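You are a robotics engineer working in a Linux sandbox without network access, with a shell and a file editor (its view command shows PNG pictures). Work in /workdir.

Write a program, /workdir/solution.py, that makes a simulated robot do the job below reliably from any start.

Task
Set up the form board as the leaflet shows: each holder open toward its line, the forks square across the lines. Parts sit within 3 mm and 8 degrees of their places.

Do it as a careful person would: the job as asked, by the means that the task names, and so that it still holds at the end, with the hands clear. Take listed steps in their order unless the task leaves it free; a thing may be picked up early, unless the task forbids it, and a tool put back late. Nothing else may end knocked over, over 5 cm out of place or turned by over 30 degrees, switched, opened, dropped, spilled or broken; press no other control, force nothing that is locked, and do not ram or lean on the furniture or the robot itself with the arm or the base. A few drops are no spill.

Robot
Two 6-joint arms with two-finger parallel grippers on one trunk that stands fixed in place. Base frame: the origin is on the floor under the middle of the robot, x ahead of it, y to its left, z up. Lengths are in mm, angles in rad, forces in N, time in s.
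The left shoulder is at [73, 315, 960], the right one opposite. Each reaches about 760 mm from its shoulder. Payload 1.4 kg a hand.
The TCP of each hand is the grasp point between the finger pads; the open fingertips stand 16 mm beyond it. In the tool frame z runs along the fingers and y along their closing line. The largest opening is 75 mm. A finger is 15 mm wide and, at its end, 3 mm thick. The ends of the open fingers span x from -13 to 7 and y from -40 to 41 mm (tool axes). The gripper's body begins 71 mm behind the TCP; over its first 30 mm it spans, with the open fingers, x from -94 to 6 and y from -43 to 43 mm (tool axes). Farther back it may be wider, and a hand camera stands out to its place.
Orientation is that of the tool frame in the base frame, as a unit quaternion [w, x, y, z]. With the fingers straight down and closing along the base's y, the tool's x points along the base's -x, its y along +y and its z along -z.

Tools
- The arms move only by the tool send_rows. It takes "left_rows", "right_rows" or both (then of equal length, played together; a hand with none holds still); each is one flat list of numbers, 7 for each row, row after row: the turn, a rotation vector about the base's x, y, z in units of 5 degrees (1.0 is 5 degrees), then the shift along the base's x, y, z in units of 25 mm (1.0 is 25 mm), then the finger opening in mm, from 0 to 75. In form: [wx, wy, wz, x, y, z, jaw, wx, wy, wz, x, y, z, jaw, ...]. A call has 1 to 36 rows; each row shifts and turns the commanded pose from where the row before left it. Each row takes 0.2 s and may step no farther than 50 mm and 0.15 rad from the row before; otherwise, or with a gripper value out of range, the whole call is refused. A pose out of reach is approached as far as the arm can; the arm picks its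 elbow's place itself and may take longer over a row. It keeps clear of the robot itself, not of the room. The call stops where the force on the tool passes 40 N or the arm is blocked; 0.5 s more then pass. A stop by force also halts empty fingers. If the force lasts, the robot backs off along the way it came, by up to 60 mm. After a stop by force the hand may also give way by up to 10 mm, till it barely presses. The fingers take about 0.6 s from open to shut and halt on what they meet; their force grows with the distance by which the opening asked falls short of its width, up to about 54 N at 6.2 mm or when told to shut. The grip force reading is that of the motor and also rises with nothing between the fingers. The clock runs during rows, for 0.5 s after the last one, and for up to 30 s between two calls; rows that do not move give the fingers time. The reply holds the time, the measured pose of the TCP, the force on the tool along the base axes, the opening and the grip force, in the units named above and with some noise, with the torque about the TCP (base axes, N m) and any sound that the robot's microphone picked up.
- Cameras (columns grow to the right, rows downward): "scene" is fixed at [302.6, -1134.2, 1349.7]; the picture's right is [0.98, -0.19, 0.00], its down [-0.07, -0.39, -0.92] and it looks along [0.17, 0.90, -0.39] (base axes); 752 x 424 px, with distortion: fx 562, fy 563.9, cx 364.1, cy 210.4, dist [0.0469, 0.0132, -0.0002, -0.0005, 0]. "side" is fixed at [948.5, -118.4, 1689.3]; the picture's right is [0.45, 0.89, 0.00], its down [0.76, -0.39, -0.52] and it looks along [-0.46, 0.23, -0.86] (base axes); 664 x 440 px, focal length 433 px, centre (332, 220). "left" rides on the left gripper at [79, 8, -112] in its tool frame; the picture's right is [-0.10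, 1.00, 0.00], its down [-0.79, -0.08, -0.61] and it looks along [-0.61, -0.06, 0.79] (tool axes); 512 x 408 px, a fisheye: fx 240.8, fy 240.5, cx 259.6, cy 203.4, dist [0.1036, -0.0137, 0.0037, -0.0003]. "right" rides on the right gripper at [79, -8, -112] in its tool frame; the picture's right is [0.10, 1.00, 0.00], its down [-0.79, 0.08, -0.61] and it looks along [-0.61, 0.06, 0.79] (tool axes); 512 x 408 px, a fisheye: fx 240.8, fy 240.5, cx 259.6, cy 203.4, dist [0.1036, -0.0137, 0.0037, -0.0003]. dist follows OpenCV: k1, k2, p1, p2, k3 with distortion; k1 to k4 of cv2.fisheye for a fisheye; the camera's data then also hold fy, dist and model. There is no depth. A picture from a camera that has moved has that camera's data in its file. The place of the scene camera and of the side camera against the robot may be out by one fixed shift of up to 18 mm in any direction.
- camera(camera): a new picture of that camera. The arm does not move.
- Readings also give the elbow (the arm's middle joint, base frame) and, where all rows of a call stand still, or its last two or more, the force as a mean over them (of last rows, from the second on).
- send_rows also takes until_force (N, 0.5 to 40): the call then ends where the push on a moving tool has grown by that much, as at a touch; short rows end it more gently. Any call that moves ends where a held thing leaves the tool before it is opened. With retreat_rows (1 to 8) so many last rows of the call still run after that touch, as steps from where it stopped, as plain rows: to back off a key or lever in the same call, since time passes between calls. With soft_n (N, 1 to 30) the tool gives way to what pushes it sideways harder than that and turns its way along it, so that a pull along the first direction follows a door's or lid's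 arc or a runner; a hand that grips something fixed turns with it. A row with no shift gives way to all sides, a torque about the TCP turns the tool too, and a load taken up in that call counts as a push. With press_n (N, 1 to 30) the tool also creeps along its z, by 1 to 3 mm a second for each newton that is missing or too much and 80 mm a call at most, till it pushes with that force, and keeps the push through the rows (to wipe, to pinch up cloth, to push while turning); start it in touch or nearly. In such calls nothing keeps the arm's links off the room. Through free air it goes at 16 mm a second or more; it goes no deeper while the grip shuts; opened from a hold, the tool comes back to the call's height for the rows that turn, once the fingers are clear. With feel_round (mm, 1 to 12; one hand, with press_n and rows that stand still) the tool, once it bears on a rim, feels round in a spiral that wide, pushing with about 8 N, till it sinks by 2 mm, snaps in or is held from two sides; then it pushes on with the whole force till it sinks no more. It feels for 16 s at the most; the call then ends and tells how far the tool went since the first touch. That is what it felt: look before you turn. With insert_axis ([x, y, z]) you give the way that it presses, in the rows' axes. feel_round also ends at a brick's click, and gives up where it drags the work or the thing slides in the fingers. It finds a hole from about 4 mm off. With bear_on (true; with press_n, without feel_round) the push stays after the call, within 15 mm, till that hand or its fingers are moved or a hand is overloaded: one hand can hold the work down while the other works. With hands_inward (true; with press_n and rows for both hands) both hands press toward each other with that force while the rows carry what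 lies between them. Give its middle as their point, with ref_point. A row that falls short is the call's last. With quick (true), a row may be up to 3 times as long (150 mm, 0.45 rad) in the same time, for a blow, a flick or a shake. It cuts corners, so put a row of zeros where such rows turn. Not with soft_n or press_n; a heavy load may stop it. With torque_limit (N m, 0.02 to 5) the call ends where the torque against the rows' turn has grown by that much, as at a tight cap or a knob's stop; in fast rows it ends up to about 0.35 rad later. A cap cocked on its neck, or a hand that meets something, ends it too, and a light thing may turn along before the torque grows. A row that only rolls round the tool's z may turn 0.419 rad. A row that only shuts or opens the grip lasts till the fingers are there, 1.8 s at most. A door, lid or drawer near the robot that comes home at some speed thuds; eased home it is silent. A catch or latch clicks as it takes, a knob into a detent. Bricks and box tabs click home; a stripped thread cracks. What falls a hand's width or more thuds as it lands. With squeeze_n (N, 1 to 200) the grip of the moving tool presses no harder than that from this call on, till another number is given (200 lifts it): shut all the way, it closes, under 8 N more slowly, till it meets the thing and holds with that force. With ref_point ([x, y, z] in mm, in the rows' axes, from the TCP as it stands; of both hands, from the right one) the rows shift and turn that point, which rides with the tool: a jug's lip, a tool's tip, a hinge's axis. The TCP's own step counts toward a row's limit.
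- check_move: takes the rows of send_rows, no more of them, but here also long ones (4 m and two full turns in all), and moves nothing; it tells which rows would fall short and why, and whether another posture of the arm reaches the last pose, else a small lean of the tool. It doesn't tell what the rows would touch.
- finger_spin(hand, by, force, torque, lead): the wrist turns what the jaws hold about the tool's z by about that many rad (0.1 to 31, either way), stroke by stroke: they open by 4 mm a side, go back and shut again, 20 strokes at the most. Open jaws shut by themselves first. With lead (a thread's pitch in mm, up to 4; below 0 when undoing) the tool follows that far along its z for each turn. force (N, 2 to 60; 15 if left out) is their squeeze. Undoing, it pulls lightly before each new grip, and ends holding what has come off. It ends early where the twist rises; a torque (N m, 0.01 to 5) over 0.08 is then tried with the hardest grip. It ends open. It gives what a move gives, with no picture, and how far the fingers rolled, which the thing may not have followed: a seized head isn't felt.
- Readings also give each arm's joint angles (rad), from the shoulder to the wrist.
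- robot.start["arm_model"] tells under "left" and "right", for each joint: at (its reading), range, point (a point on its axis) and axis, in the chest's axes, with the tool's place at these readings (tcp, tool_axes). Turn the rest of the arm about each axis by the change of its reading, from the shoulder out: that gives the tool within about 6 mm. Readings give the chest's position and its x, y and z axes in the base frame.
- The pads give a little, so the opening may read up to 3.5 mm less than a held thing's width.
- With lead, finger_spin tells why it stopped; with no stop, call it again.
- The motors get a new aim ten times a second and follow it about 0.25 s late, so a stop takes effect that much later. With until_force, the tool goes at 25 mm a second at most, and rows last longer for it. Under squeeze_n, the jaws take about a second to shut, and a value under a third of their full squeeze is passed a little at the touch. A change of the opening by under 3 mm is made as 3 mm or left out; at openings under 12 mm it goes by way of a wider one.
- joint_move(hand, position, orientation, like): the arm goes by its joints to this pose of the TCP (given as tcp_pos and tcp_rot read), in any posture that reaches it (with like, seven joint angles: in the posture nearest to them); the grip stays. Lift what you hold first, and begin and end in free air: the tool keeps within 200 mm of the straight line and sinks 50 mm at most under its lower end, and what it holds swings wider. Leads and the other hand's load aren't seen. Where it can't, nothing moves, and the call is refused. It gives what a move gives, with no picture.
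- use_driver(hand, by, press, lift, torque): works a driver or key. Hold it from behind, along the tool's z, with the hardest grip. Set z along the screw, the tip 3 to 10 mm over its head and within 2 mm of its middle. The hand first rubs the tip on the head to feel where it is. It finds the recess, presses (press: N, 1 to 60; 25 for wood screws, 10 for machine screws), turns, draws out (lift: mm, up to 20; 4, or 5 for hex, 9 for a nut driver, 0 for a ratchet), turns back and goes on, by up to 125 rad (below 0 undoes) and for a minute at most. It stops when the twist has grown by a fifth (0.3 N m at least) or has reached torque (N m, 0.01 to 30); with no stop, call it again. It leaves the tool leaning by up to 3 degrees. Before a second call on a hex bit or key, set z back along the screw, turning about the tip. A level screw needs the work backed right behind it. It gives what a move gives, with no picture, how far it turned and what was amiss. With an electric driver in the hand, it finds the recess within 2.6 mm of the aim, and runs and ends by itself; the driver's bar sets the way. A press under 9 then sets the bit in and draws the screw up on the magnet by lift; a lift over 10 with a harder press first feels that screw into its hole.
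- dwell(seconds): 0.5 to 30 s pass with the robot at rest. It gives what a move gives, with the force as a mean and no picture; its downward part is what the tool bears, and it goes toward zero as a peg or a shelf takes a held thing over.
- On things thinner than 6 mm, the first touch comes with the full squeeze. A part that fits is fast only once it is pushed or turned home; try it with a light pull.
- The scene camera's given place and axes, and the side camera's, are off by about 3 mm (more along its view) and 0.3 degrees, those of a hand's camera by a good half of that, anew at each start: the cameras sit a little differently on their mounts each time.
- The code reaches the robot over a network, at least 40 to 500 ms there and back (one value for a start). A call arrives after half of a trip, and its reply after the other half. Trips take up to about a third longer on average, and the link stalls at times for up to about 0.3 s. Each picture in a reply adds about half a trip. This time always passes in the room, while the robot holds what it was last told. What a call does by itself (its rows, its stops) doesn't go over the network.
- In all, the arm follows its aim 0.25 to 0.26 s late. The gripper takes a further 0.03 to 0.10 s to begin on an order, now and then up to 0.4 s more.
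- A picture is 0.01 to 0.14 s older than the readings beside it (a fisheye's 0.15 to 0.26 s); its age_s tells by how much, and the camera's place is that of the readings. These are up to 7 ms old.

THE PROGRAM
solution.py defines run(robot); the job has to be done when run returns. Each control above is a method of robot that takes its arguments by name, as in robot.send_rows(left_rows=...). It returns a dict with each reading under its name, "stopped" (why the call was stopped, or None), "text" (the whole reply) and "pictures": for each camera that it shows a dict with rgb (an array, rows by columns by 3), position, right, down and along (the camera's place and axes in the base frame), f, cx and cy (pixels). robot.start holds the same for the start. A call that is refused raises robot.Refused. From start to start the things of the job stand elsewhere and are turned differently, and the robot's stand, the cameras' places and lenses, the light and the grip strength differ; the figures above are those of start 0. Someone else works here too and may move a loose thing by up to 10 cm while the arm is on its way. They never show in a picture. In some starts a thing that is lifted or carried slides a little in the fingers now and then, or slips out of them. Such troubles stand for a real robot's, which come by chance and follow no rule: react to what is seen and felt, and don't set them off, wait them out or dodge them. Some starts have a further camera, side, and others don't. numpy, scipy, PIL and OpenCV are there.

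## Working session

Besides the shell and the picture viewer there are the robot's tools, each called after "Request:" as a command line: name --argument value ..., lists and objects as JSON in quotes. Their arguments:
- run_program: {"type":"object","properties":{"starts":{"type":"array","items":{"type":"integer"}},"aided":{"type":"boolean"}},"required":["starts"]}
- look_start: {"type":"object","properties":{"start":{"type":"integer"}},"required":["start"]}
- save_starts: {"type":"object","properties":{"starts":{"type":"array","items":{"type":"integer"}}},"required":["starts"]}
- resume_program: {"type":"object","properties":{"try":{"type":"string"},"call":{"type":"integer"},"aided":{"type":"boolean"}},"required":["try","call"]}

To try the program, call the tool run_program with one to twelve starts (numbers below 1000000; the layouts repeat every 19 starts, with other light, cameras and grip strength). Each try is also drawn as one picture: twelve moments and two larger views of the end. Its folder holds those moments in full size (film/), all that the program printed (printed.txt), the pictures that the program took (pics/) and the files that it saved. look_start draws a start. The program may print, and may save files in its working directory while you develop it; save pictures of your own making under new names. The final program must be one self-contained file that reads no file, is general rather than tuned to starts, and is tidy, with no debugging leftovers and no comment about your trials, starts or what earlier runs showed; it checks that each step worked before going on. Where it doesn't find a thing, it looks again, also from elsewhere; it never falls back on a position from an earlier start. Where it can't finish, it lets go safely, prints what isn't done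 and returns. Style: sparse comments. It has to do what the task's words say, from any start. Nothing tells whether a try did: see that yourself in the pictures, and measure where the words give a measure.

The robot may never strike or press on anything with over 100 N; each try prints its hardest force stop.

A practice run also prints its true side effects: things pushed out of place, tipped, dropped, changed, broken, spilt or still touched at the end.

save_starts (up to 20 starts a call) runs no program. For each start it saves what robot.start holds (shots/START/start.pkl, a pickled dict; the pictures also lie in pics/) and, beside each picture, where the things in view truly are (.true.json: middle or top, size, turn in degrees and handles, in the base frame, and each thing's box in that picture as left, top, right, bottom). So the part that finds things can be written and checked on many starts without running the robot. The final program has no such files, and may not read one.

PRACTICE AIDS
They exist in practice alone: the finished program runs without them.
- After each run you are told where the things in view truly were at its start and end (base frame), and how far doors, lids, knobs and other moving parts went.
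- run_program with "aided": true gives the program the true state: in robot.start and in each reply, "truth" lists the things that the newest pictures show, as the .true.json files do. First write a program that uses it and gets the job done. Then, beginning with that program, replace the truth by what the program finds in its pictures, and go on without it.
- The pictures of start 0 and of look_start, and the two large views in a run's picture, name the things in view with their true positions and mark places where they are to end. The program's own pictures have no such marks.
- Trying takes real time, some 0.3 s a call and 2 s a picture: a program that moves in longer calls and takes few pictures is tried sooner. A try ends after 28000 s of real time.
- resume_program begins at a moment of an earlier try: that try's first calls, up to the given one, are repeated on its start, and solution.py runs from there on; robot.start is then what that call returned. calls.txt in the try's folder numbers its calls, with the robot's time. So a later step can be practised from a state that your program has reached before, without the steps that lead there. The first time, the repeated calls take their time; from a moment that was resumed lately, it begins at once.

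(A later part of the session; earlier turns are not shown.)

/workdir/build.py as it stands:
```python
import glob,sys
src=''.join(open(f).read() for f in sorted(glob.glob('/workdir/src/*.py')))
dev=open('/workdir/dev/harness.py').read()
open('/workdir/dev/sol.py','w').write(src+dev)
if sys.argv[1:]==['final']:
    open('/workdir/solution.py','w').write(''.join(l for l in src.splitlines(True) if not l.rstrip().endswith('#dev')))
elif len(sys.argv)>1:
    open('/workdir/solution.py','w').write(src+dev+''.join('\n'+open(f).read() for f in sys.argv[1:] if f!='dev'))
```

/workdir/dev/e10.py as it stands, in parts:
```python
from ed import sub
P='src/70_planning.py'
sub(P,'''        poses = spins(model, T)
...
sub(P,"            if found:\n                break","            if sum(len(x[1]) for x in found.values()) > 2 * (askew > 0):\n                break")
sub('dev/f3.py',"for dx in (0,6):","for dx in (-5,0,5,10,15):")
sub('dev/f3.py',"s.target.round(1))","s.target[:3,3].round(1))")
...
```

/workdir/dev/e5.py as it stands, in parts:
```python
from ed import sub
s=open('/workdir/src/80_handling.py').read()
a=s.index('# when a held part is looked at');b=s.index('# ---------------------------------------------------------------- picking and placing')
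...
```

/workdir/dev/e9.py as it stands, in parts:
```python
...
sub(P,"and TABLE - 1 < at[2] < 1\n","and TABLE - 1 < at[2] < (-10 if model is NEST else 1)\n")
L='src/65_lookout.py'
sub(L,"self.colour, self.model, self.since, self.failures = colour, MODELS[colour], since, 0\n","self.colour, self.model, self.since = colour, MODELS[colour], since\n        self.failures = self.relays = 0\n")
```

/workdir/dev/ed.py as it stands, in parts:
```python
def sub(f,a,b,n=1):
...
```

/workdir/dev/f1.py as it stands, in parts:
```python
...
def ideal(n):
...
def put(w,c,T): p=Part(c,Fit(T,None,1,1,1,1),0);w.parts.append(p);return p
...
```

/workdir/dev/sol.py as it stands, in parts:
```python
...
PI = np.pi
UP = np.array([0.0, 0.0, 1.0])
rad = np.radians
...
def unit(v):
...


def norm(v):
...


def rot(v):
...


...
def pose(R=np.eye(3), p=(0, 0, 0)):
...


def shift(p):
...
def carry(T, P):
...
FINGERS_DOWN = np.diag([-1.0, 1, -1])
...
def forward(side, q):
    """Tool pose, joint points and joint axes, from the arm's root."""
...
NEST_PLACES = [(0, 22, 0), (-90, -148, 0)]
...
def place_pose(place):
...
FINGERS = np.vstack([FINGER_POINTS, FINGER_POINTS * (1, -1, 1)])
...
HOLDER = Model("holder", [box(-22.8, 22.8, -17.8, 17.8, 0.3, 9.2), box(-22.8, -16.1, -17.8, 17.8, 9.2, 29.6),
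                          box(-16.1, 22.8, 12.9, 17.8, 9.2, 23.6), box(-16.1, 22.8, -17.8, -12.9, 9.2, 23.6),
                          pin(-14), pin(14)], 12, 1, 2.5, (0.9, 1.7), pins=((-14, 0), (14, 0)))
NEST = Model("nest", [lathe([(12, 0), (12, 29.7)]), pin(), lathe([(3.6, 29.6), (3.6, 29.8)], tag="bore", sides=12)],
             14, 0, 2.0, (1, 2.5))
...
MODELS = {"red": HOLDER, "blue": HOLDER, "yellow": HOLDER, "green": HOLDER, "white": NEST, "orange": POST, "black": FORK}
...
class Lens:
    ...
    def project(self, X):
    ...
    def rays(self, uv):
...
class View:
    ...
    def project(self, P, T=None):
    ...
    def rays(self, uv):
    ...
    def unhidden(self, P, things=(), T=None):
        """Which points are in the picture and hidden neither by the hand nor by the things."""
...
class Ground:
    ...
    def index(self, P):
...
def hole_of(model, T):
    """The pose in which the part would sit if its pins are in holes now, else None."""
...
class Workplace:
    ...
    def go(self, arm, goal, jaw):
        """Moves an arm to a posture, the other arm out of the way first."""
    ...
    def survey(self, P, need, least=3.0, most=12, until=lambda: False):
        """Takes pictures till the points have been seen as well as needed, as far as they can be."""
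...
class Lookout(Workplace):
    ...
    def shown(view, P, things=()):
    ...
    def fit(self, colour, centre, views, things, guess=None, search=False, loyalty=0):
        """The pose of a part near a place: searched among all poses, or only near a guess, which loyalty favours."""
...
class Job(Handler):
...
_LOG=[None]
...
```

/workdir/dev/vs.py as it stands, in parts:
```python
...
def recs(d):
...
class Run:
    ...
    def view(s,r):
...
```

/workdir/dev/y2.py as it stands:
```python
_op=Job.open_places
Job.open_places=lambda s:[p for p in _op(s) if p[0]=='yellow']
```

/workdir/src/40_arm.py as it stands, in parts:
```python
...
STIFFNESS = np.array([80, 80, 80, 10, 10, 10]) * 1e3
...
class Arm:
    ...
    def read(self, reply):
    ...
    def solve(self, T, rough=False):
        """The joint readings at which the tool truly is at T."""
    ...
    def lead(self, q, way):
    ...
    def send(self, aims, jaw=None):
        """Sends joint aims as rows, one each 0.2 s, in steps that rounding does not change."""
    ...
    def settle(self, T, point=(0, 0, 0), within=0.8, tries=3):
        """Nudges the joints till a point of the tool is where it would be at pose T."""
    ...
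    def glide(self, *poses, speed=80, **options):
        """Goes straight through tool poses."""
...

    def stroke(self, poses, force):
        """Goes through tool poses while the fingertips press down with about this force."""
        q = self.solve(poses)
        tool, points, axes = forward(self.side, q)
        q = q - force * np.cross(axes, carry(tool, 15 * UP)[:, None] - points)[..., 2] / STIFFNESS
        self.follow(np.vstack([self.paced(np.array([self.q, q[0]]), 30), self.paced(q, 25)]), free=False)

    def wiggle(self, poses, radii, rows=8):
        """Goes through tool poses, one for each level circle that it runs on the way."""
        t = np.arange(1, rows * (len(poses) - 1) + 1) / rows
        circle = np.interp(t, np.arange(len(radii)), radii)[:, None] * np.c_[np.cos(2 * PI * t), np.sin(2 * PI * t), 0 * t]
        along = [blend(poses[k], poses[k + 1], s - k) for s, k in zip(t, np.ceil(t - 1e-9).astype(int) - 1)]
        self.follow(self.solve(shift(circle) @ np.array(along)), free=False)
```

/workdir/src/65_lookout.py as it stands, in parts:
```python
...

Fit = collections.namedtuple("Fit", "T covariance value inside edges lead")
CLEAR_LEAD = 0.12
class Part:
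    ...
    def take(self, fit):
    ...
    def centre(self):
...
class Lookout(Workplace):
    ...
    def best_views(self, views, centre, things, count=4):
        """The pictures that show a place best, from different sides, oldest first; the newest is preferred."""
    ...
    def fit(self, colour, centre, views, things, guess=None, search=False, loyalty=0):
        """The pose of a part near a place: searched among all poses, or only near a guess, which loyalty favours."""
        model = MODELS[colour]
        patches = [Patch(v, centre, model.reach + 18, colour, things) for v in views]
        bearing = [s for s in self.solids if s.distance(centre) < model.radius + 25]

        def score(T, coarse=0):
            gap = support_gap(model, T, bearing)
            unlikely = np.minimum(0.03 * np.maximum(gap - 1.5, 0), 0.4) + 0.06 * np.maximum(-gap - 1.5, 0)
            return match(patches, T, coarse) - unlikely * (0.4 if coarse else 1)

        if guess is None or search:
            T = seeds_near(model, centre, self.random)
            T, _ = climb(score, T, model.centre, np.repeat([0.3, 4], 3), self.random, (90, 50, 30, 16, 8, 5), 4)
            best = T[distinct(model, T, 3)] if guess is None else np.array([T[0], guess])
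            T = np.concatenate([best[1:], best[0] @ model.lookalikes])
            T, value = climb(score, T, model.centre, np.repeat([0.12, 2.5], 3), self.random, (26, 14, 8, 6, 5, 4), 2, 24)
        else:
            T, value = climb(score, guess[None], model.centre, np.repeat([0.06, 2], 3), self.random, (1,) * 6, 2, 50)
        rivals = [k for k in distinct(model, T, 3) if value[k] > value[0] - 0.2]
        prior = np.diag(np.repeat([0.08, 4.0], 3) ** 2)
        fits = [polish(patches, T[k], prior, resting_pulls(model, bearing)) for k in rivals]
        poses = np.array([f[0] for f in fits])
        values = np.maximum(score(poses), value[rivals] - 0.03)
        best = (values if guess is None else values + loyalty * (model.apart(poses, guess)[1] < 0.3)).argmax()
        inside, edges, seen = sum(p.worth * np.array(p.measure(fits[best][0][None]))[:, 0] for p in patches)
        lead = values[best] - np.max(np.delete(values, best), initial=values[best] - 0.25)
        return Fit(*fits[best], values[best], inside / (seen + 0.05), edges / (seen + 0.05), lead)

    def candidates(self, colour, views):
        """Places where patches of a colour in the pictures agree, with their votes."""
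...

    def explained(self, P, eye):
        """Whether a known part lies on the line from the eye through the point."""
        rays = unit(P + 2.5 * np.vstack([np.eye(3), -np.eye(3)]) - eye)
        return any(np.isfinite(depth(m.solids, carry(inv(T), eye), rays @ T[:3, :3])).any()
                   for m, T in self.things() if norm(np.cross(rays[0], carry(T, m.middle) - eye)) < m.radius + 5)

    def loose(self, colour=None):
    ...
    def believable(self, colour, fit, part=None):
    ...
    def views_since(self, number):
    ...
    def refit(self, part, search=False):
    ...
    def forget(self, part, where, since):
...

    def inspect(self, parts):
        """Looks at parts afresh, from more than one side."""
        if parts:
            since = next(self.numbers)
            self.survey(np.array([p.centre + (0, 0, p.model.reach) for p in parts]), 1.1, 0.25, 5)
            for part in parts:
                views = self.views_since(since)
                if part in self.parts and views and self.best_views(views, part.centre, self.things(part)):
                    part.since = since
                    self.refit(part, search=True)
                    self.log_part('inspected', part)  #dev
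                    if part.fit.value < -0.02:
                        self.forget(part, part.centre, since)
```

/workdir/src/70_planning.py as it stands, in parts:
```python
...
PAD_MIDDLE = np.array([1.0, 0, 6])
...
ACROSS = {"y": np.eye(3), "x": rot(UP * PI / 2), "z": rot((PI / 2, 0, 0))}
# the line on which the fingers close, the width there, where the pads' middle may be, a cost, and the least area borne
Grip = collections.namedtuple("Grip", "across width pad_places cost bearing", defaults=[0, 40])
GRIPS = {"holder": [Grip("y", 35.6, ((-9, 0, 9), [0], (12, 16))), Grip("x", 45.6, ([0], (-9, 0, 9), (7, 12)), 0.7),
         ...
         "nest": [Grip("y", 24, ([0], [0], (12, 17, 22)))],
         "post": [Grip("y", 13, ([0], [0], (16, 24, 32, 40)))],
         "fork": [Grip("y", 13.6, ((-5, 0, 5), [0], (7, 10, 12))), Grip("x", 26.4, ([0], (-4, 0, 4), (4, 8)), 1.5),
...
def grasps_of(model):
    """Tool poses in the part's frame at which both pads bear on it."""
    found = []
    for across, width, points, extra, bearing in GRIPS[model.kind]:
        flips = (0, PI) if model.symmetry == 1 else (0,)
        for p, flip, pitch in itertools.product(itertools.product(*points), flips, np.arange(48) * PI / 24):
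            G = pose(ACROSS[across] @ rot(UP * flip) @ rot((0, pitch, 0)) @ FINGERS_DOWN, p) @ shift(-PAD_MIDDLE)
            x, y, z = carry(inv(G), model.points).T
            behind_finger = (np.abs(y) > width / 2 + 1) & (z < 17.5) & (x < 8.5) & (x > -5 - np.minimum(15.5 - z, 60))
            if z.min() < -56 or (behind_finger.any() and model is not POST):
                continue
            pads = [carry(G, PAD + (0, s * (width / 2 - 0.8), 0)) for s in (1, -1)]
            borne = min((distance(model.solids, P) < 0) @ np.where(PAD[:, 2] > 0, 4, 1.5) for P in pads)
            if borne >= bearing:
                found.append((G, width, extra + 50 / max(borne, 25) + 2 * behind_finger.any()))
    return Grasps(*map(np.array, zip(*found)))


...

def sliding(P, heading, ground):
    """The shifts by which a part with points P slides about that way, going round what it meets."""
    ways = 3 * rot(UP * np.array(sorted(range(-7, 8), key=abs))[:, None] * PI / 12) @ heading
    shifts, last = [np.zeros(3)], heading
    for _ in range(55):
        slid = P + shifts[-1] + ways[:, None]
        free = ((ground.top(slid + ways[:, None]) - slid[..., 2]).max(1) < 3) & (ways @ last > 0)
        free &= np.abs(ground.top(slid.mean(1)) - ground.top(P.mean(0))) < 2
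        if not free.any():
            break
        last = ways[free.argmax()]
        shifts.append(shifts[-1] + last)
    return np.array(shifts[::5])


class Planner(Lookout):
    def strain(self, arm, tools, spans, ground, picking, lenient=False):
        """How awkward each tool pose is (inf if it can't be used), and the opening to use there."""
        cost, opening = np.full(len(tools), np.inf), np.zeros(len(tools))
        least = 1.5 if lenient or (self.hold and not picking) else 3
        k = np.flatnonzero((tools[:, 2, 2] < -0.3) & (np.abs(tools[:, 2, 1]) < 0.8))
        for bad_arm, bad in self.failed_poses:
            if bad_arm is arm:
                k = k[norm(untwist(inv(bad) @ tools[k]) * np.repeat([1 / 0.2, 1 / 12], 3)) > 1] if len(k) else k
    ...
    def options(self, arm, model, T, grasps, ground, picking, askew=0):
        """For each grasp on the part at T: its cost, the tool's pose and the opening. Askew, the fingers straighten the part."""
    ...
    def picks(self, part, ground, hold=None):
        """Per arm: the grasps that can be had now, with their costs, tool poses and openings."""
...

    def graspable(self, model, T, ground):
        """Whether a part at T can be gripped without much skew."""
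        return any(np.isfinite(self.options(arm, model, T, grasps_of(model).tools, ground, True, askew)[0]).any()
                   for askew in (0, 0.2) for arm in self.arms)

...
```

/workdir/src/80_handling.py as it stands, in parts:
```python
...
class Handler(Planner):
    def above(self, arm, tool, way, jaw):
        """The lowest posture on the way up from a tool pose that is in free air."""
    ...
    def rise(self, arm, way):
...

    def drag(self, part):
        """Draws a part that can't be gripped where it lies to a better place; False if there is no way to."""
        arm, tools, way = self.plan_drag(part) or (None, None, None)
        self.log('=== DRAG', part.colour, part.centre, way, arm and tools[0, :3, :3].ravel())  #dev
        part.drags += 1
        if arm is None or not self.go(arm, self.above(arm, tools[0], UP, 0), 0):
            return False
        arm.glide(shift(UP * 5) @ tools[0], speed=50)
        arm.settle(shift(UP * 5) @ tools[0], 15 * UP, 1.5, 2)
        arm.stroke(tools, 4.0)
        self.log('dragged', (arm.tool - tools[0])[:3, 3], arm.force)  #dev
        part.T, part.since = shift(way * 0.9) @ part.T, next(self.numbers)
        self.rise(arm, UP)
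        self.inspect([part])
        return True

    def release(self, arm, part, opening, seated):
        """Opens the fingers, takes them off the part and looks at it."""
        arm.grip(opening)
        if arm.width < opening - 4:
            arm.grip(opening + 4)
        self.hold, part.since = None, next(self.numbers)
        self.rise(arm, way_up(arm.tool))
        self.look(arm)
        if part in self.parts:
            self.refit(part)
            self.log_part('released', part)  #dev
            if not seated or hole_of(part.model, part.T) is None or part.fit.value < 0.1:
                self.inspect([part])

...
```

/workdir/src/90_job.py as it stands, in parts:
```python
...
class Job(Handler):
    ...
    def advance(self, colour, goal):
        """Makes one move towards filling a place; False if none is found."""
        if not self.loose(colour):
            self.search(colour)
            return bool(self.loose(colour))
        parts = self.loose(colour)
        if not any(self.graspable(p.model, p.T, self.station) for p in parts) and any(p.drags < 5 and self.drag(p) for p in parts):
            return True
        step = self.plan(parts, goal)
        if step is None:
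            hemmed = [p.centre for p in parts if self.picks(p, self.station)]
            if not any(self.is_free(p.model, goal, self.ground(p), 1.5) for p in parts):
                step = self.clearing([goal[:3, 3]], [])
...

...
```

```bash
cd /workdir && cat dev/g2.py dev/ed.py dev/st.py; ls dev; grep -h "inspected white\|released white" runs/01[349]_*/log.txt | grep SITS | sed 's/.*yaw [-0-9.]* \[ *\([-0-9.]*\).*/\1/' | sort -n | tr '\n' ' '
```

```text
# rebuild the state of a run at a recorded view and try a route
from vs import *
from fake import Dry
def state(d,n):
    rs=recs(d);r=[x for x in rs if x['n']<=n][-1];pics,start=pictures(d)
    class Rb: pass
    rb=Rb();rb.start=next(iter_calls(f'/workdir/runs/{d}'))[2];w=Job(rb)
    calls=load_calls(f'/workdir/runs/{d}')[:n+1]
    for a in w.arms:
        x=[x for x in rs if x['n']<=n and x['arm']==a.name][-1];a.x=x['x'];a.root_guess=x['root']@inv(twist(a.x[30:36]))
        a.read([c[2] for c in calls if a.name+'_joint angles' in c[2]][-1]);a.aim=a.q
    w.leaflet=r['leaflet'];w.set_station()
    w.parts=[Part(c,Fit(T,None,*f),0) for c,T,f in r['parts']]
    if r['hold']:
        p=Part(r['hold'][0],Fit(np.eye(4),None,1,1,1,1),0);p.T=None;w.parts.append(p);w.hold=Hold([a for a in w.arms if a.name==r['arm']][0],p,r['hold'][1])
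    return w
if __name__=='__main__':
  import time
  for d,n,tg in (('014_start39',211,(-55,-61,0)),('014_start47',246,(-55,-61,0))):
    w=state(d,n);arm,part,H=w.hold;cost,tools,_=w.options(arm,part.model,place_pose(tg),inv(H)[None],w.ground(),False)
    goal=w.above(arm,tools[0],UP,arm.width);print(arm.name,arm.q,goal,arm.tool[:3,3],w.room(arm,np.array([arm.q,goal]),w.ground(),arm.width,w.load(arm)),arm.partner.q-w.parked(arm.partner))
    q=np.linspace(arm.q,goal,15);print(w.room(arm,q,w.ground(),arm.width,w.load(arm)))
    for k in range(4): t=time.time();s=w.route(arm,goal,0);print(s and len(s),round(time.time()-t,2))
def sub(f,a,b,n=1):
    f=f if f.startswith('/') else '/workdir/'+f
    s=open(f).read();assert s.count(a)>=1,(f,a);open(f,'w').write(s.replace(a,b) if n==0 else s.replace(a,b,n))
import sys,glob,re,collections
# hold looks that slid or are off, insertion tries, reviews
for f in sorted(glob.glob(f'/workdir/runs/{sys.argv[1]}*/log.txt')):
    print(f.split('/')[-2]);col='';c=collections.Counter();over=0
    for l in open(f):
        l=re.sub(r' +',' ',l.strip()).replace('[ ','[').replace(' ]',']');w=l.split()
        if len(w)<2: continue
        if w[1]=='===':
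            col=w[2]+(' tips' if ' 57.]' in l else '');c['steps']+=1
        if w[1]=='over': over+=1
        if w[1] in('released','===','replanned') and over: c['tries%d'%over]+=1;over=0
        if w[1]=='pushed': c['pushed']+=1
        if w[1]=='review': c['review']+=1
        if w[1]=='hold':
            c['hold']+=1
            m=re.search(r'err \[(.*?)\] tilt (\d+)/(\d+)',l);bad=False
            if m:
                e=[float(x) for x in m[1].split()];bad=max(abs(e[0]),abs(e[1]))>2.2 or abs(e[2])>3.2 or abs(int(m[2])-int(m[3]))>4
            if bad or 'SLID' in l: print('  ','BAD' if bad else 'ok ',col,l[:150])
    print('  ',dict(c))
__pycache__
a.txt
b.txt
board.py
cal.pkl
cal1.py
cal2.py
cases_holder.pkl
cases_post.pkl
col.py
cr.py
e1.py
e10.py
e2.py
e3.py
e4.py
e5.py
e6.py
e7.py
e8.py
e9.py
ed.py
f1.py
f2.py
f3.py
f4.py
f5.py
f6.py
f7.py
f8.py
fake.py
g1.py
g2.py
geo.py
h0.py
h1.py
h2.py
h3.py
h4.py
h5.py
h6.py
harness.py
holds_013.pkl
jd.py
kin.py
lg.sh
mos0.py
mv.py
nestruns.pkl
nests.pkl
ortho.py
p1.py
p2.py
p3.py
rect.py
sheet.py
sol.py
st.py
t1.py
t2.py
t4.py
views.py
vs.py
w1.py
y1.py
y2.py
y3.py
z1.py
z10.py
z2.py
z3.py
z4.py
z5.py
z6.py
z7.py
z8.py
z9.py
-0.27 -0.09 -0.06 -0.05 -0.04 -0.04 -0.04 -0.01 0.01 0.02 0.03 0.05 0.05 0.06 0.06 0.06 0.06 0.07 0.08 0.08 0.08 0.08 0.09 0.09 0.09 0.1 0.1 0.11 0.11 0.11 0.11 0.11 0.11 0.11 0.12 0.12 0.12 0.12 0.12 0.13 0.13 0.13 0.13 0.13 0.13 0.13 0.13 0.14 0.14 0.14 0.15 0.15 0.15 0.15 0.15 0.15 0.15 0.15 0.16 0.16 0.16 0.16 0.16 0.17 0.17 0.17 0.17 0.17 0.17 0.17 0.17 0.17 0.17 0.19 0.19 0.19 0.19 0.19 0.2 0.2 0.2 0.2 0.21 0.21 0.22 0.24 0.24 0.24 0.26 0.33 0.42 0.43 0.44 0.45 0.51 
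```

```bash
cd /workdir && cat dev/vs.py dev/h6.py | cut -c1-260
```

```text
# rebuilds recorded views: load(run) -> list of dict(rec, view)
from sol import *
import pickle,types
def recs(d):
    f=open(f'/workdir/runs/{d}/views.pkl','rb');out=[]
    while True:
        try: out.append(pickle.load(f))
        except (EOFError,pickle.UnpicklingError): return out
def pictures(d):
    f=open(f'/workdir/runs/{d}/calls.pkl','rb');out={};i=0;start=None
    while True:
        try: n,kw,r=pickle.load(f)
        except (EOFError,pickle.UnpicklingError): return out,start
        if i==0: start=r
        if 'pictures' in r: out[i]=r['pictures']
        i+=1
_L={}
class Run:
    def __init__(s,d):
        s.d=d;s.recs=recs(d);s.pics,s.start=pictures(d);s.B=true_board(s.start) if 'truth' in s.start else None;s.lens={}
    def view(s,r):
        p=dict(s.pics[r['n']][r['arm']]);p['rgb']=cv2.imdecode(p['rgb'],1)
        if r['arm'] not in s.lens: s.lens[r['arm']]=Lens(p)
        v=View(p,s.lens[r['arm']],r['mount'],r['T'],r['jaw']);v.covariance=r['cov'];v.placed=r['placed'];v.balls=r['balls'];v.number=r['n']
        v.arm=types.SimpleNamespace(whites=[r['white']] if r['white'] is not None else [],name=r['arm'])
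        root_in_base=np.array([60,300*SIDE[r['arm']],960.])
        v.solids=[BENCH]+STATION+[SHOULDER_PLATE.moved(r['root']@shift(-root_in_base))]+([] if r['leaflet'] is None else [LEAFLET.moved(r['leaflet'])])
        v.evidence=Evidence(v,v.solids,v.balls);return v
    def truth(s,r): return true_parts((r['truth'],s.B))
# single-view global search for holders (or other kinds) against the truth
from vs import *
import sys,os,collections
kind=sys.argv[1];M={m.kind:m for m in MODELS.values()}[kind];F=f'cases_{kind}.pkl'
if not os.path.exists(F):
    out=[];RUNS={};cnt=collections.Counter()
    for d in ['013_start33','013_start46','013_start41','013_start53','013_start50','013_start30']:
        R=Run(d)
        for r in R.recs:
            if r['hold'] or not r['truth'] or not r['placed'] or not r['parts']: continue
            for m,ct,t in R.truth(r):
                if m is not M or norm(ct-r['T'][:3,3])>310: continue
                c=[c for c,T,_ in r['parts'] if MODELS[c] is M and norm(carry(T,M.middle)-ct)<15]
                key=(d,tuple((ct/12).round()));seated=t['tilt']<3 and ct[2]>5 and abs(ct[1])<240 and abs(ct[0])<150
                if not c or cnt[key]>=(1 if seated else 5): continue
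                v=R.view(r);things=[(k,T) for k,T,_ in r['parts'] if not(k==c[0] and norm(carry(T,M.middle)-ct)<15)]
                if Lookout.shown(v,ct+12*SIGHTS[::10]+(0,0,8),[(MODELS[k],T) for k,T in things]).mean()<.85: continue
                cnt[key]+=1;out.append((d,r,c[0],ct,t,things))
        R.recs=None;R.start=None;R.pics={c[1]['n']:R.pics[c[1]['n']] for c in out if c[0]==d};R.lens={};RUNS[d]=R
    pickle.dump((out,RUNS),open(F,'wb'))
out,RUNS=pickle.load(open(F,'rb'))
if len(sys.argv)>2: M.detail=float(sys.argv[2])
if len(sys.argv)>3: M.boost=(1,float(sys.argv[3]))
w=Job.__new__(Job);w.random=np.random.default_rng(0);res=[];rng=np.random.default_rng(1)
for d,r,c,ct,t,things in out:
    v=RUNS[d].view(r);w.solids=v.solids;things=[(MODELS[k],T) for k,T in things]
    f=w.fit(c,ct+rng.normal(size=3)*3,[v],things);e=norm(carry(f.T,M.middle)-ct);dt=abs(np.degrees(angle(f.T[:3,2],UP))-t['tilt'])
    dy=abs((np.degrees(np.arctan2(f.T[1,0],f.T[0,0]))-t['yaw'])%360-180) if M is HOLDER and abs(f.T[2,0])<.8 else 0
    res.append((e<6 and dt<12 and dy<15,f.value,f.lead,ct[0]>190 and abs(ct[1])<100))
o=np.array(res,float);ok=o[:,0]>0;print(sys.argv[1:],len(o),'right',ok.mean().round(2),'value',np.percentile(o[ok,1],[5,50]),'lead',np.percentile(o[ok,2],[10,25,50]),'wrong leads',np.sort(o[~ok,2])[::-1][:8],'far one',o[o[:,3]>0][:,[0,2]].tolist() and np.round
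if os.environ.get('V'):
    from sheet import sheet
    ims=[];lab=[]
    for (d,r,c,ct,t,things),x in zip(out,res):
        if not x[3]: continue
        v=RUNS[d].view(r);w.solids=v.solids;f=w.fit(c,ct,[v],[]);p=Patch(v,ct,M.reach+10,c,[]);s=2*p.half+1;mp=p.maps[0].reshape(3,s,s)
        a=overlay(v,[(M,f.T)],ct,32,4);ims+=[overlay(v,[],ct,32,4),a,cv2.resize(np.dstack([np.clip(norm(p.fields[0]).reshape(s,s)*255,0,255),(mp[0]+1)*127,(mp[1]+1)*127]).astype(np.uint8),a.shape[:2])[::-1,::-1]];lab+=[str(r['n']),'%.2f'%f.lead,'']
    sheet(ims,'/workdir/v/s.png',6,1,lab)
```

```bash
cd /workdir && python3 build.py && cd dev && export OMP_NUM_THREADS=1 OPENBLAS_NUM_THREADS=1 && cat > n1.py <<'EOF'
from vs import *
import sys,collections
res=collections.defaultdict(list)
for d in sys.argv[1:]:
    R=Run(d)
    for r in R.recs[::2]:
        if r['hold'] or not r['placed'] or not r['parts']: continue
        v=None
        for pl in NEST_PLACES:
            T=place_pose(pl);c=carry(T,NEST.centre)
            if norm(c-r['T'][:3,3])>340: continue
            there=[k for k,P,_ in r['parts'] if norm(P[:2,3]-T[:2,3])<20]
            if there and there!=['white']: continue
            v=v or R.view(r);things=[(MODELS[k],P) for k,P,_ in r['parts'] if norm(P[:2,3]-T[:2,3])>=20]
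            if Lookout.shown(v,c+9*np.vstack([np.eye(3),-np.eye(3)]),things).mean()<.8: continue
            w=Job.__new__(Job);w.random=np.random.default_rng(0);w.solids=v.solids
            f=w.fit('white',c,[v],things,T,False,0.15)
            hole=T[:3,3]-2.2*UP;uv=v.project(hole)
            res[bool(there)].append((f.value,v.unhidden(hole[None],things)[0],norm(v.spots-uv).min(),norm(v.project(hole+32*UP)-uv),norm(c-r['T'][:3,3])))
for k,x in res.items():
    x=np.array(x,float);ob=(x[:,3]>7)&(x[:,1]>0);print('present' if k else 'absent',len(x),'value',np.percentile(x[:,0],[0,5,25,50,75,95,100]),'oblique',ob.sum(),'spot gap',np.percentile(x[ob,2],[0,2,5,25,50,75,95,100]))
EOF
time python3 n1.py 019_start54 019_start48 019_start72 019_start56
```

```text
absent 24 value [-0.62 -0.22 -0.18 -0.13 -0.08  0.06  0.22] oblique 23 spot gap [ 0.05  0.08  0.13  0.39  0.58  0.89  6.38 31.99]
present 69 value [-0.17 -0.05  0.08  0.17  0.21  0.28  0.37] oblique 66 spot gap [ 2.37  2.96  3.65  6.27 12.08 22.36 41.62 62.77]
real	0m58.282s
user	0m37.642s
sys	0m0.744s
```

```bash
cd /workdir/dev && cat > e11.py <<'EOF'
from ed import sub
P='src/70_planning.py';L='src/65_lookout.py';H='src/80_handling.py';J='src/90_job.py';A='src/40_arm.py'
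sub(P,'''# the line on which the fingers close, the width there, where the pads' middle may be, a cost, and the least area borne
Grip = collections.namedtuple("Grip", "across width pad_places cost bearing", defaults=[0, 40])''',
'''# the line on which the fingers close, the width there, where the pads' middle may be, a cost, the least area borne,
# and how far short of that place the pads stay
Grip = collections.namedtuple("Grip", "across width pad_places cost bearing short", defaults=[0, 40, 0])''')
sub(P,'(16, 24, 32, 40)))]','(16, 24, 32, 40)), short=2)]')
sub(P,'for across, width, points, extra, bearing in','for across, width, points, extra, bearing, short in')
sub(P,'@ shift(-PAD_MIDDLE)\n            x, y, z','@ shift(-PAD_MIDDLE - short * UP)\n            x, y, z')

sub(L,'"T covariance value inside edges lead")','"T covariance value inside edges lead views", defaults=[2])')
sub(L,'edges / (seen + 0.05), lead)','edges / (seen + 0.05), lead, len(views))')
s=open('/workdir/'+L).read()
s=s[:s.index('    def inspect(self, parts):')]+'''    def gone(self, part, views):
        """Whether the pictures speak against a part being there. White on white says little, a bare hole more."""
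        seat = hole_of(part.model, part.T)
        if part.colour != "white" or seat is None:
            return part.fit.value < -0.02
        marks = [(v.spots, *v.project(carry(seat, np.outer((-2.2, 30), UP)))) for v in views]
        return part.fit.value < 0.12 and any(norm(spots - hole).min() < 1.5 and norm(top - hole) > 7 for spots, hole, top in marks)

    def relocate(self, part, views):
        """Tries whether a part that matches poorly matches better at a patch of its colour nearby."""
        things, tried = self.things(part), [part.centre]
        for vote, P, eye in self.candidates(part.colour, views):
            new = norm(P - part.centre) < 70 and norm(P - tried).min() > 9 and not self.explained(P, eye, part)
            chosen = new and vote > 0.08 and len(tried) < 4 and self.best_views(views, P, things)
            if chosen:
                tried.append(P)
                fit = self.fit(part.colour, P, chosen, things)
                if fit.value > part.fit.value + 0.1 and self.believable(part.colour, fit, part):
                    part.take(fit)

    def inspect(self, parts):
        """Looks at parts afresh, from more than one side."""
        if not parts:
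            return
        since = next(self.numbers)
        self.survey(np.array([p.centre + (0, 0, p.model.reach) for p in parts]), 1.1, 0.25, 5)
        views = self.views_since(since)
        for part in parts:
            if part in self.parts and views and self.best_views(views, part.centre, self.things(part)):
                part.since = since
                self.refit(part, search=True)
                if part.fit.value < 0.6 and hole_of(part.model, part.T) is None:
                    self.relocate(part, views)
                self.log_part('inspected', part)  #dev
                if self.gone(part, views):
                    self.forget(part, part.centre, since)
'''
open('/workdir/'+L,'w').write(s)
sub(L,'def explained(self, P, eye):','def explained(self, P, eye, without=None):')
sub(L,'for m, T in self.things() if norm(np.cross(rays[0]','for m, T in self.things(without) if norm(np.cross(rays[0]')

s=open('/workdir/'+P).read()
s=s[:s.index('def sliding(')]+'''def free_slide(P, heading, ground):
    """How far a part with points P can slide that way on level ground, up to 110 mm."""
    lengths = np.arange(3, 116, 3.0)
    slid = P + lengths[:, None, None] * heading
    free = (ground.top(slid) - slid[..., 2]).max(1) < 3
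    free &= np.abs(ground.top(slid.mean(1)) - ground.top(P.mean(0))) < 2
    return 3.0 * (np.logical_and.accumulate(free).sum() - 1)


def pressing_spot(P, heading):
    """Where on its top to press a part so that it slides that way, and the friction at which it would tip instead."""
    top, foot = (P[np.abs(P[:, 2] - z) < 1.2] for z in (P[:, 2].max(), P[:, 2].min()))
    rims = [ConvexHull(np.vstack([Q[:, :2] + d for d in 0.1 * np.eye(3, 2)])).equations for Q in (top, foot)]
    depths = -(top[:, :2] @ rims[0][:, :2].T + rims[0][:, 2]).max(1)
    spots = top[depths >= min(depths.max(), 8)]
    ahead = rims[1][rims[1][:, :2] @ heading[:2] > 0]
    lever = (-(spots[:, :2] @ ahead[:, :2].T + ahead[:, 2]) / (ahead[:, :2] @ heading[:2])).min(1)
    best = (lever - np.abs((spots - foot.mean(0)) @ np.cross(UP, heading))).argmax()
    return spots[best], lever[best] / np.ptp(P[:, 2])


'''+s[s.index('class Planner('):]
s=s[:s.index('\n    def graspable(')]+'''    def graspable(self, model, T, skews=(0,)):
        """Whether a part at T could be gripped if no other part were near."""
        return any(np.isfinite(self.options(arm, model, T, grasps_of(model).tools, self.station, True, askew)[0]).any()
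                   for askew in skews for arm in self.arms)

    def plan_drag(self, part):
        """An arm and the tool poses with which a fingertip on a far part's top draws it nearer, or None."""
        model, ground, P = part.model, self.ground(part), carry(part.T, part.model.points)
        arm = min(self.arms, key=lambda a: norm((part.centre - a.root(a.x)[:3, 3])[:2]))
        root, slides = arm.root(arm.x)[:3, 3], []
        for heading in rot(UP * rad(np.arange(-90, 90, 4.0))[:, None]) @ unit((root - part.centre) * (1, 1, 0)):
            way, (spot, steadiness) = heading * free_slide(P, heading, ground), pressing_spot(P, heading)
            before, after = (max(norm((part.centre + d - root)[:2]), 520) for d in (0, way))
            if after < before - 3:
                slides.append((min(before - after, 30) * min(steadiness / 0.9, 1) ** 3, spot, way))
        tilt, roll = np.mgrid[0:1.2:0.08, -1.8:1.9:0.15].reshape(2, -1, 1)
        R = rot(tilt * (0, -1, 0)) @ rot(UP * roll) @ FINGERS_DOWN
        leanings = pose(R, np.zeros(3)) @ shift(-FINGERS[(R[:, 2] @ FINGERS.T).argmin(1)])
        for _, spot, way in sorted(slides, key=lambda s: -s[0]):
            spots = np.linspace(spot, spot + way, int(norm(way) / 14) + 2)
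            tools = pose(rot(UP * np.arctan2(*(spots - root)[:, 1::-1].T)[:, None]), spots)[:, None] @ leanings
            costs = self.strain(arm, (shift(-4 * UP) @ tools).reshape(-1, 4, 4), np.zeros(tools.size // 16), ground, False, True)[0]
            costs = costs.reshape(len(spots), -1).max(0) + 6 * np.abs(R[:, 2, 0])
            if np.isfinite(costs).any():
                return arm, tools[:, costs.argmin()]
'''
open('/workdir/'+P,'w').write(s)

s=open('/workdir/'+A).read()
s=s[:s.index('    def stroke(')]+'''    def stroke(self, poses, force):
        """Draws the fingertips through tool poses, pressing down with about this force, till they slip off."""
        tip, drift = 15 * UP, np.zeros(3)
        across = unit(np.cross(UP, (poses[-1] - poses[0])[:3, 3]))
        for T, push in [(poses[0], force / 2)] + [(T, force) for T in poses]:
            q = self.solve(shift(-drift) @ T)
            tool, points, axes = forward(self.side, q)
            q = q + self.lead(q, 0.0) - push * np.cross(axes, carry(tool, tip) - points)[:, 2] / STIFFNESS
            if not np.isfinite(q).all():
                break
            self.send(np.linspace(self.aim, q, 5)[1:])
            miss = carry(self.tool, tip) - carry(T, tip)
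            print('stroke', miss, drift, file=_LOG[0])  #dev
            if miss[2] < -7:
                break
            drift += 0.6 * across * (across @ miss)

'''+s[s.index('    def wiggle('):]
open('/workdir/'+A,'w').write(s)

s=open('/workdir/'+H).read()
s=s[:s.index('    def drag(')]+'''    def drag(self, part):
        """Draws a part that is too far off to be gripped well; False if there is no way to."""
        arm, tools = self.plan_drag(part) or (None, None)
        self.log('=== DRAG', part.colour, part.centre, arm and (tools[-1] - tools[0])[:3, 3], arm and tools[0, :3].ravel())  #dev
        part.drags += 1
        if arm is None or not self.go(arm, self.above(arm, tools[0], UP, 0), 0):
            return False
        arm.glide(shift(UP * 5) @ tools[0], speed=50)
        arm.settle(shift(UP * 5) @ tools[0], 15 * UP, 1.5, 2)
        arm.stroke(tools, 4.0)
        way = (carry(arm.tool, 15 * UP) - carry(tools[0], 15 * UP)) * (1, 1, 0)
        self.log('dragged', way, arm.force)  #dev
        part.T, part.since = shift(0.85 * way) @ part.T, next(self.numbers)
        self.rise(arm, UP)
        self.inspect([part])
        return True

'''+s[s.index('    def release('):]
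open('/workdir/'+H,'w').write(s)

sub(J,'''        parts = self.loose(colour)
        if not any(self.graspable(p.model, p.T, self.station) for p in parts) and any(p.drags < 5 and self.drag(p) for p in parts):
            return True
''','''        self.inspect([p for p in self.loose(colour) if p.fit.views < 2])
        parts = self.loose(colour)
        if not parts:
            return True
        easy = any(self.graspable(p.model, p.T, (0,) if p.drags or p.failures else (0, 0.2)) for p in parts)
        if not easy and any(p.drags < 6 and self.drag(p) for p in parts):
            return True
''')
EOF
python3 e11.py && cd .. && python3 build.py && cd dev && cat > f3.py <<'EOF'
from f1 import *
import time
w=ideal(11)
for yaw,tip in ((83,0),(-97,0),(100,0),(10,0),(83,.73),(30,PI/2)):
 R=rot(UP*rad(yaw))@rot((-(PI/2-tip),0,0))
 if R[0,2]<0 and tip==0: R=R@rot((PI,0,0))
 P=HOLDER.hull@R.T;T=pose(R,np.array([201,-59,0])-R@HOLDER.middle);T[2,3]=-20-P[:,2].min();w.parts=[];p=put(w,'yellow',T);print(yaw,tip,T[:3,2].round(2))
 for k in range(5):
  t=time.time();ok=w.graspable(HOLDER,p.T)
  print('  ',p.centre.round(),ok,round(time.time()-t,1),{a.name:(len(x[1]),x[1].min().round(1)) for a,x in w.picks(p,w.ground(p)).items()})
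  if ok: break
  t=time.time();s=w.plan_drag(p)
  if not s: break
  tip_=lambda T:carry(T,15*UP);way=(tip_(s[1][-1])-tip_(s[1][0]));sp,st=pressing_spot(carry(p.T,HOLDER.points),unit(way))
  print('     drag',way.round(),'spot',(sp-p.centre).round(),'steady %.2f'%st,'x',s[1][0,:3,0].round(2),'y',s[1][0,:3,1].round(2),round(time.time()-t,1))
  p.T=shift(.9*way)@p.T
EOF
export OMP_NUM_THREADS=1 OPENBLAS_NUM_THREADS=1; python3 f3.py
```

```text
83 0 [ 0.99 -0.12  0.  ]
   [205. -60.  -2.] False 1.5 {}
     drag [-25. -34.   0.] spot [ 6.  8. 18.] steady 0.97 x [ 0.39 -0.9   0.19] y [-0.48 -0.37 -0.8 ] 0.5
   [183. -90.  -2.] False 0.1 {}
     drag [  -5. -111.   -0.] spot [-1. 14. 18.] steady 1.04 x [ 0.3  -0.95  0.06] y [-0.6  -0.23 -0.77] 0.5
   [ 178. -190.   -2.] False 0.0 {'right': (2, np.float64(7.3))}
-97 0 [ 0.99 -0.12  0.  ]
   [205. -60.  -2.] False 0.0 {}
     drag [-26. -47.   0.] spot [ 5. 13. 18.] steady 1.09 x [ 0.39 -0.9   0.19] y [-0.47 -0.37 -0.8 ] 0.4
   [ 182. -102.   -2.] False 0.0 {}
     drag [ -4. -69.   0.] spot [-0. 13. 18.] steady 1.02 x [ 0.28 -0.96  0.06] y [-0.6  -0.22 -0.77] 0.4
   [ 178. -164.   -2.] False 0.0 {'right': (2, np.float64(7.4))}
     drag [  -1. -111.    0.] spot [-0. 13. 18.] steady 1.02 x [ 0.2  -0.98  0.06] y [-0.68 -0.18 -0.72] 0.6
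   [ 177. -264.   -2.] False 0.0 {'right': (2, np.float64(7.3))}
     drag [-28. -32.   0.] spot [10. 12. 18.] steady 1.01 x [0.06 1.   0.06] y [ 0.69 -0.08  0.72] 0.6
   [ 152. -293.   -2.] True 0.0 {'right': (4, np.float64(1.7))}
100 0 [0.98 0.17 0.  ]
   [205. -58.  -2.] False 0.0 {}
     drag [-25. -67.   0.] spot [ 4.  7. 18.] steady 0.94 x [ 0.39 -0.9   0.19] y [-0.48 -0.37 -0.8 ] 0.4
   [ 182. -119.   -2.] False 0.0 {}
     drag [  -2. -111.    0.] spot [ 1. 13. 18.] steady 1.03 x [ 0.26 -0.96  0.06] y [-0.61 -0.21 -0.77] 0.5
   [ 181. -219.   -2.] False 0.0 {'right': (1, np.float64(8.8))}
     drag [ -10. -111.    0.] spot [ 1. 13. 18.] steady 1.04 x [ 0.12 -0.99  0.06] y [-0.69 -0.12 -0.72] 0.4
   [ 172. -319.   -2.] False 0.0 {'right': (5, np.float64(5.7))}
     drag [-29.  49.   0.] spot [  6. -12.  18.] steady 1.08 x [-0.06 -1.    0.06] y [-0.7   0.   -0.72] 0.7
   [ 146. -274.   -2.] False 0.0 {'right': (3, np.float64(7.0))}
     drag [-3.  5.  0.] spot [  6. -12.  18.] steady 1.08 x [ 0.01 -1.    0.05] y [-0.8  -0.03 -0.6 ] 0.7
10 0 [ 0.17 -0.98  0.  ]
   [202. -63.  -2.] False 0.0 {}
     drag [-25. -25.  -0.] spot [ 5.  4. 18.] steady 0.98 x [ 0.38 -0.91  0.19] y [-0.48 -0.36 -0.8 ] 0.7
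   [179. -86.  -2.] False 0.0 {}
     drag [  -4. -111.    0.] spot [-0.  3. 18.] steady 0.53 x [ 0.29 -0.96  0.06] y [-0.6  -0.23 -0.77] 1.0
   [ 175. -186.   -2.] False 0.0 {}
83 0.73 [-0.74  0.09  0.67]
   [198. -59.   1.] False 0.0 {}
     drag [-23. -62.  -0.] spot [ -3. -16.  25.] steady 0.15 x [ 0.29 -0.95  0.06] y [-0.6  -0.23 -0.77] 0.8
   [ 177. -114.    1.] False 0.0 {}
     drag [ -4. -27.   0.] spot [ -4. -20.  25.] steady 0.04 x [ 0.22 -0.97  0.06] y [-0.67 -0.2  -0.72] 0.3
   [ 174. -138.    1.] False 0.0 {}
     drag [   3. -111.    0.] spot [ -3. -16.  25.] steady -0.26 x [ 0.2  -0.98  0.06] y [-0.68 -0.18 -0.72] 0.5
   [ 176. -238.    1.] False 0.0 {'right': (2, np.float64(8.0))}
     drag [-33. -94.  -0.] spot [ -3. -16.  25.] steady 0.15 x [-0.04  1.   -0.05] y [0.7  0.07 0.72] 0.5
   [ 147. -323.    1.] True 0.0 {'right': (5, np.float64(2.7))}
30 1.5707963267948966 [0. 0. 1.]
   [201. -59.   6.] False 0.0 {}
     drag [-21.  50.   0.] spot [-15. -13.  18.] steady 0.05 x [ 0.3  -0.95  0.06] y [-0.59 -0.24 -0.77] 0.4
   [182. -14.   6.] False 0.0 {}
     drag [-2. -6.  0.] spot [-15. -13.  18.] steady -0.06 x [ 0.36 -0.93  0.06] y [-0.58 -0.28 -0.77] 0.3
   [180. -19.   6.] False 0.0 {}
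     drag [ -1. -15.   0.] spot [-14. -15.  18.] steady -0.11 x [ 0.35 -0.93  0.06] y [-0.58 -0.27 -0.77] 0.4
   [179. -33.   6.] False 0.0 {}
     drag [ -0. -12.   0.] spot [-14. -15.  18.] steady -0.11 x [ 0.34 -0.94  0.06] y [-0.58 -0.26 -0.77] 0.5
   [178. -44.   6.] False 0.0 {}
     drag [  18. -110.    0.] spot [-14. -15.  18.] steady -0.13 x [ 0.32 -0.94  0.06] y [-0.59 -0.25 -0.77] 0.5
```

```bash
cd /workdir/dev && cat > e11.py <<'EOF'
from ed import sub
P='src/70_planning.py';J='src/90_job.py'
sub(P,"lever = (-(spots[:, :2] @ ahead[:, :2].T + ahead[:, 2]) /","lever = (-(spots[:, :2] @ ahead[:, :2].T + ahead[:, 2] + 3) /")
sub(P,'''            way, (spot, steadiness) = heading * free_slide(P, heading, ground), pressing_spot(P, heading)
            before, after = (max(norm((part.centre + d - root)[:2]), 520) for d in (0, way))
            if after < before - 3:
                slides.append((min(before - after, 30) * min(steadiness / 0.9, 1) ** 3, spot, way))
''','''            way = heading * min(free_slide(P, heading, ground), heading @ (root - part.centre))
            before, after = (max(norm((part.centre + d - root)[:2]), 520) for d in (0, way))
            if after < before - 2:
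                spot, steadiness = pressing_spot(P, heading)
                slides.append((min(before - after, 30) * np.clip(steadiness, 0.3, 1) ** 3, spot, way))
''')
sub(P,'def graspable(self, model, T, skews=(0,)):','def graspable(self, model, T, skews):')
sub(J,'(0,) if p.drags or p.failures else (0, 0.2)','(0,) if p.failures else (0, 0.2)')
sub('dev/f3.py','ok=w.graspable(HOLDER,p.T)','ok=w.graspable(HOLDER,p.T,(0,.2))')
EOF
python3 e11.py && cd .. && python3 build.py && cd dev && export OMP_NUM_THREADS=1 OPENBLAS_NUM_THREADS=1; python3 f3.py; cd .. && python3 build.py dev/y2.py
```

```text
83 0 [ 0.99 -0.12  0.  ]
   [205. -60.  -2.] False 1.1 {}
     drag [-26. -57.   0.] spot [ 5. 13. 18.] steady 0.97 x [ 0.39 -0.9   0.19] y [-0.47 -0.37 -0.8 ] 0.5
   [ 181. -111.   -2.] False 0.1 {}
     drag [  -1. -111.    0.] spot [-1. 14. 18.] steady 0.96 x [-0.17  0.98  0.06] y [0.64 0.06 0.77] 0.4
   [ 180. -211.   -2.] False 0.1 {'right': (2, np.float64(10.4))}
     drag [ -6. -42.   0.] spot [ 2. 13. 18.] steady 0.92 x [ 0.13 -0.99  0.06] y [-0.69 -0.13 -0.72] 0.5
   [ 175. -249.   -2.] True 0.0 {'right': (2, np.float64(7.2))}
-97 0 [ 0.99 -0.12  0.  ]
   [205. -60.  -2.] False 0.0 {}
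     drag [-26. -57.   0.] spot [ 5. 13. 18.] steady 0.98 x [ 0.39 -0.9   0.19] y [-0.47 -0.37 -0.8 ] 0.3
   [ 181. -111.   -2.] False 0.1 {}
     drag [  -1. -111.    0.] spot [-0. 13. 18.] steady 0.94 x [ 0.27 -0.96  0.06] y [-0.6  -0.22 -0.77] 0.6
   [ 181. -211.   -2.] False 0.0 {'right': (2, np.float64(10.4))}
     drag [ -17. -110.    0.] spot [ 3. 12. 18.] steady 0.89 x [ 0.13 -0.99  0.06] y [-0.69 -0.13 -0.72] 0.4
   [ 166. -310.   -2.] True 0.0 {'right': (4, np.float64(2.0))}
100 0 [0.98 0.17 0.  ]
   [205. -58.  -2.] False 0.0 {}
     drag [ -17. -110.    0.] spot [ 1. 13. 18.] steady 0.97 x [ 0.4  -0.9   0.19] y [-0.47 -0.37 -0.8 ] 0.3
   [ 190. -157.   -2.] False 0.0 {}
     drag [-12. -83.  -0.] spot [ 1. 13. 18.] steady 0.97 x [-0.1   0.99  0.06] y [0.64 0.02 0.77] 0.4
   [ 179. -232.   -2.] True 0.0 {'right': (2, np.float64(7.4))}
10 0 [ 0.17 -0.98  0.  ]
   [202. -63.  -2.] False 0.0 {}
     drag [-25. -16.  -0.] spot [14.  5. 18.] steady 1.04 x [ 0.38 -0.91  0.19] y [-0.48 -0.36 -0.8 ] 0.3
   [179. -78.  -2.] False 0.0 {}
     drag [-3. -1.  0.] spot [14.  5. 18.] steady 1.01 x [ 0.3  -0.95  0.06] y [-0.6  -0.23 -0.77] 0.2
   [177. -79.  -2.] False 0.0 {}
     drag [ -3. -90.   0.] spot [-0.  3. 18.] steady 0.44 x [-0.2   0.98  0.06] y [0.63 0.08 0.77] 0.3
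   [ 174. -160.   -2.] False 0.0 {}
     drag [ -0. -24.   0.] spot [-0.  3. 18.] steady 0.44 x [-0.08  1.    0.06] y [0.7  0.02 0.72] 0.2
   [ 174. -182.   -2.] False 0.0 {}
83 0.73 [-0.74  0.09  0.67]
   [198. -59.   1.] False 0.1 {}
     drag [-23. -31.   0.] spot [ -3. -16.  25.] steady -0.05 x [ 0.29 -0.95  0.06] y [-0.6  -0.23 -0.77] 0.3
   [177. -87.   1.] False 0.2 {}
     drag [  -5. -102.    0.] spot [ -3. -18.  25.] steady -1.34 x [-0.25  0.97 -0.05] y [0.61 0.2  0.77] 0.4
   [ 173. -179.    1.] True 0.2 {'right': (1, np.float64(8.4))}
30 1.5707963267948966 [0. 0. 1.]
   [201. -59.   6.] False 0.1 {}
     drag [-22. -39.   0.] spot [-15. -13.  18.] steady -0.14 x [ 0.3  -0.95  0.06] y [-0.59 -0.24 -0.77] 0.4
   [182. -95.   6.] False 0.1 {}
     drag [ -3. -63.   0.] spot [-15. -13.  18.] steady -0.91 x [ 0.26 -0.96  0.06] y [-0.66 -0.22 -0.72] 0.4
   [ 179. -151.    6.] True 0.0 {'right': (3, np.float64(6.7))}
```

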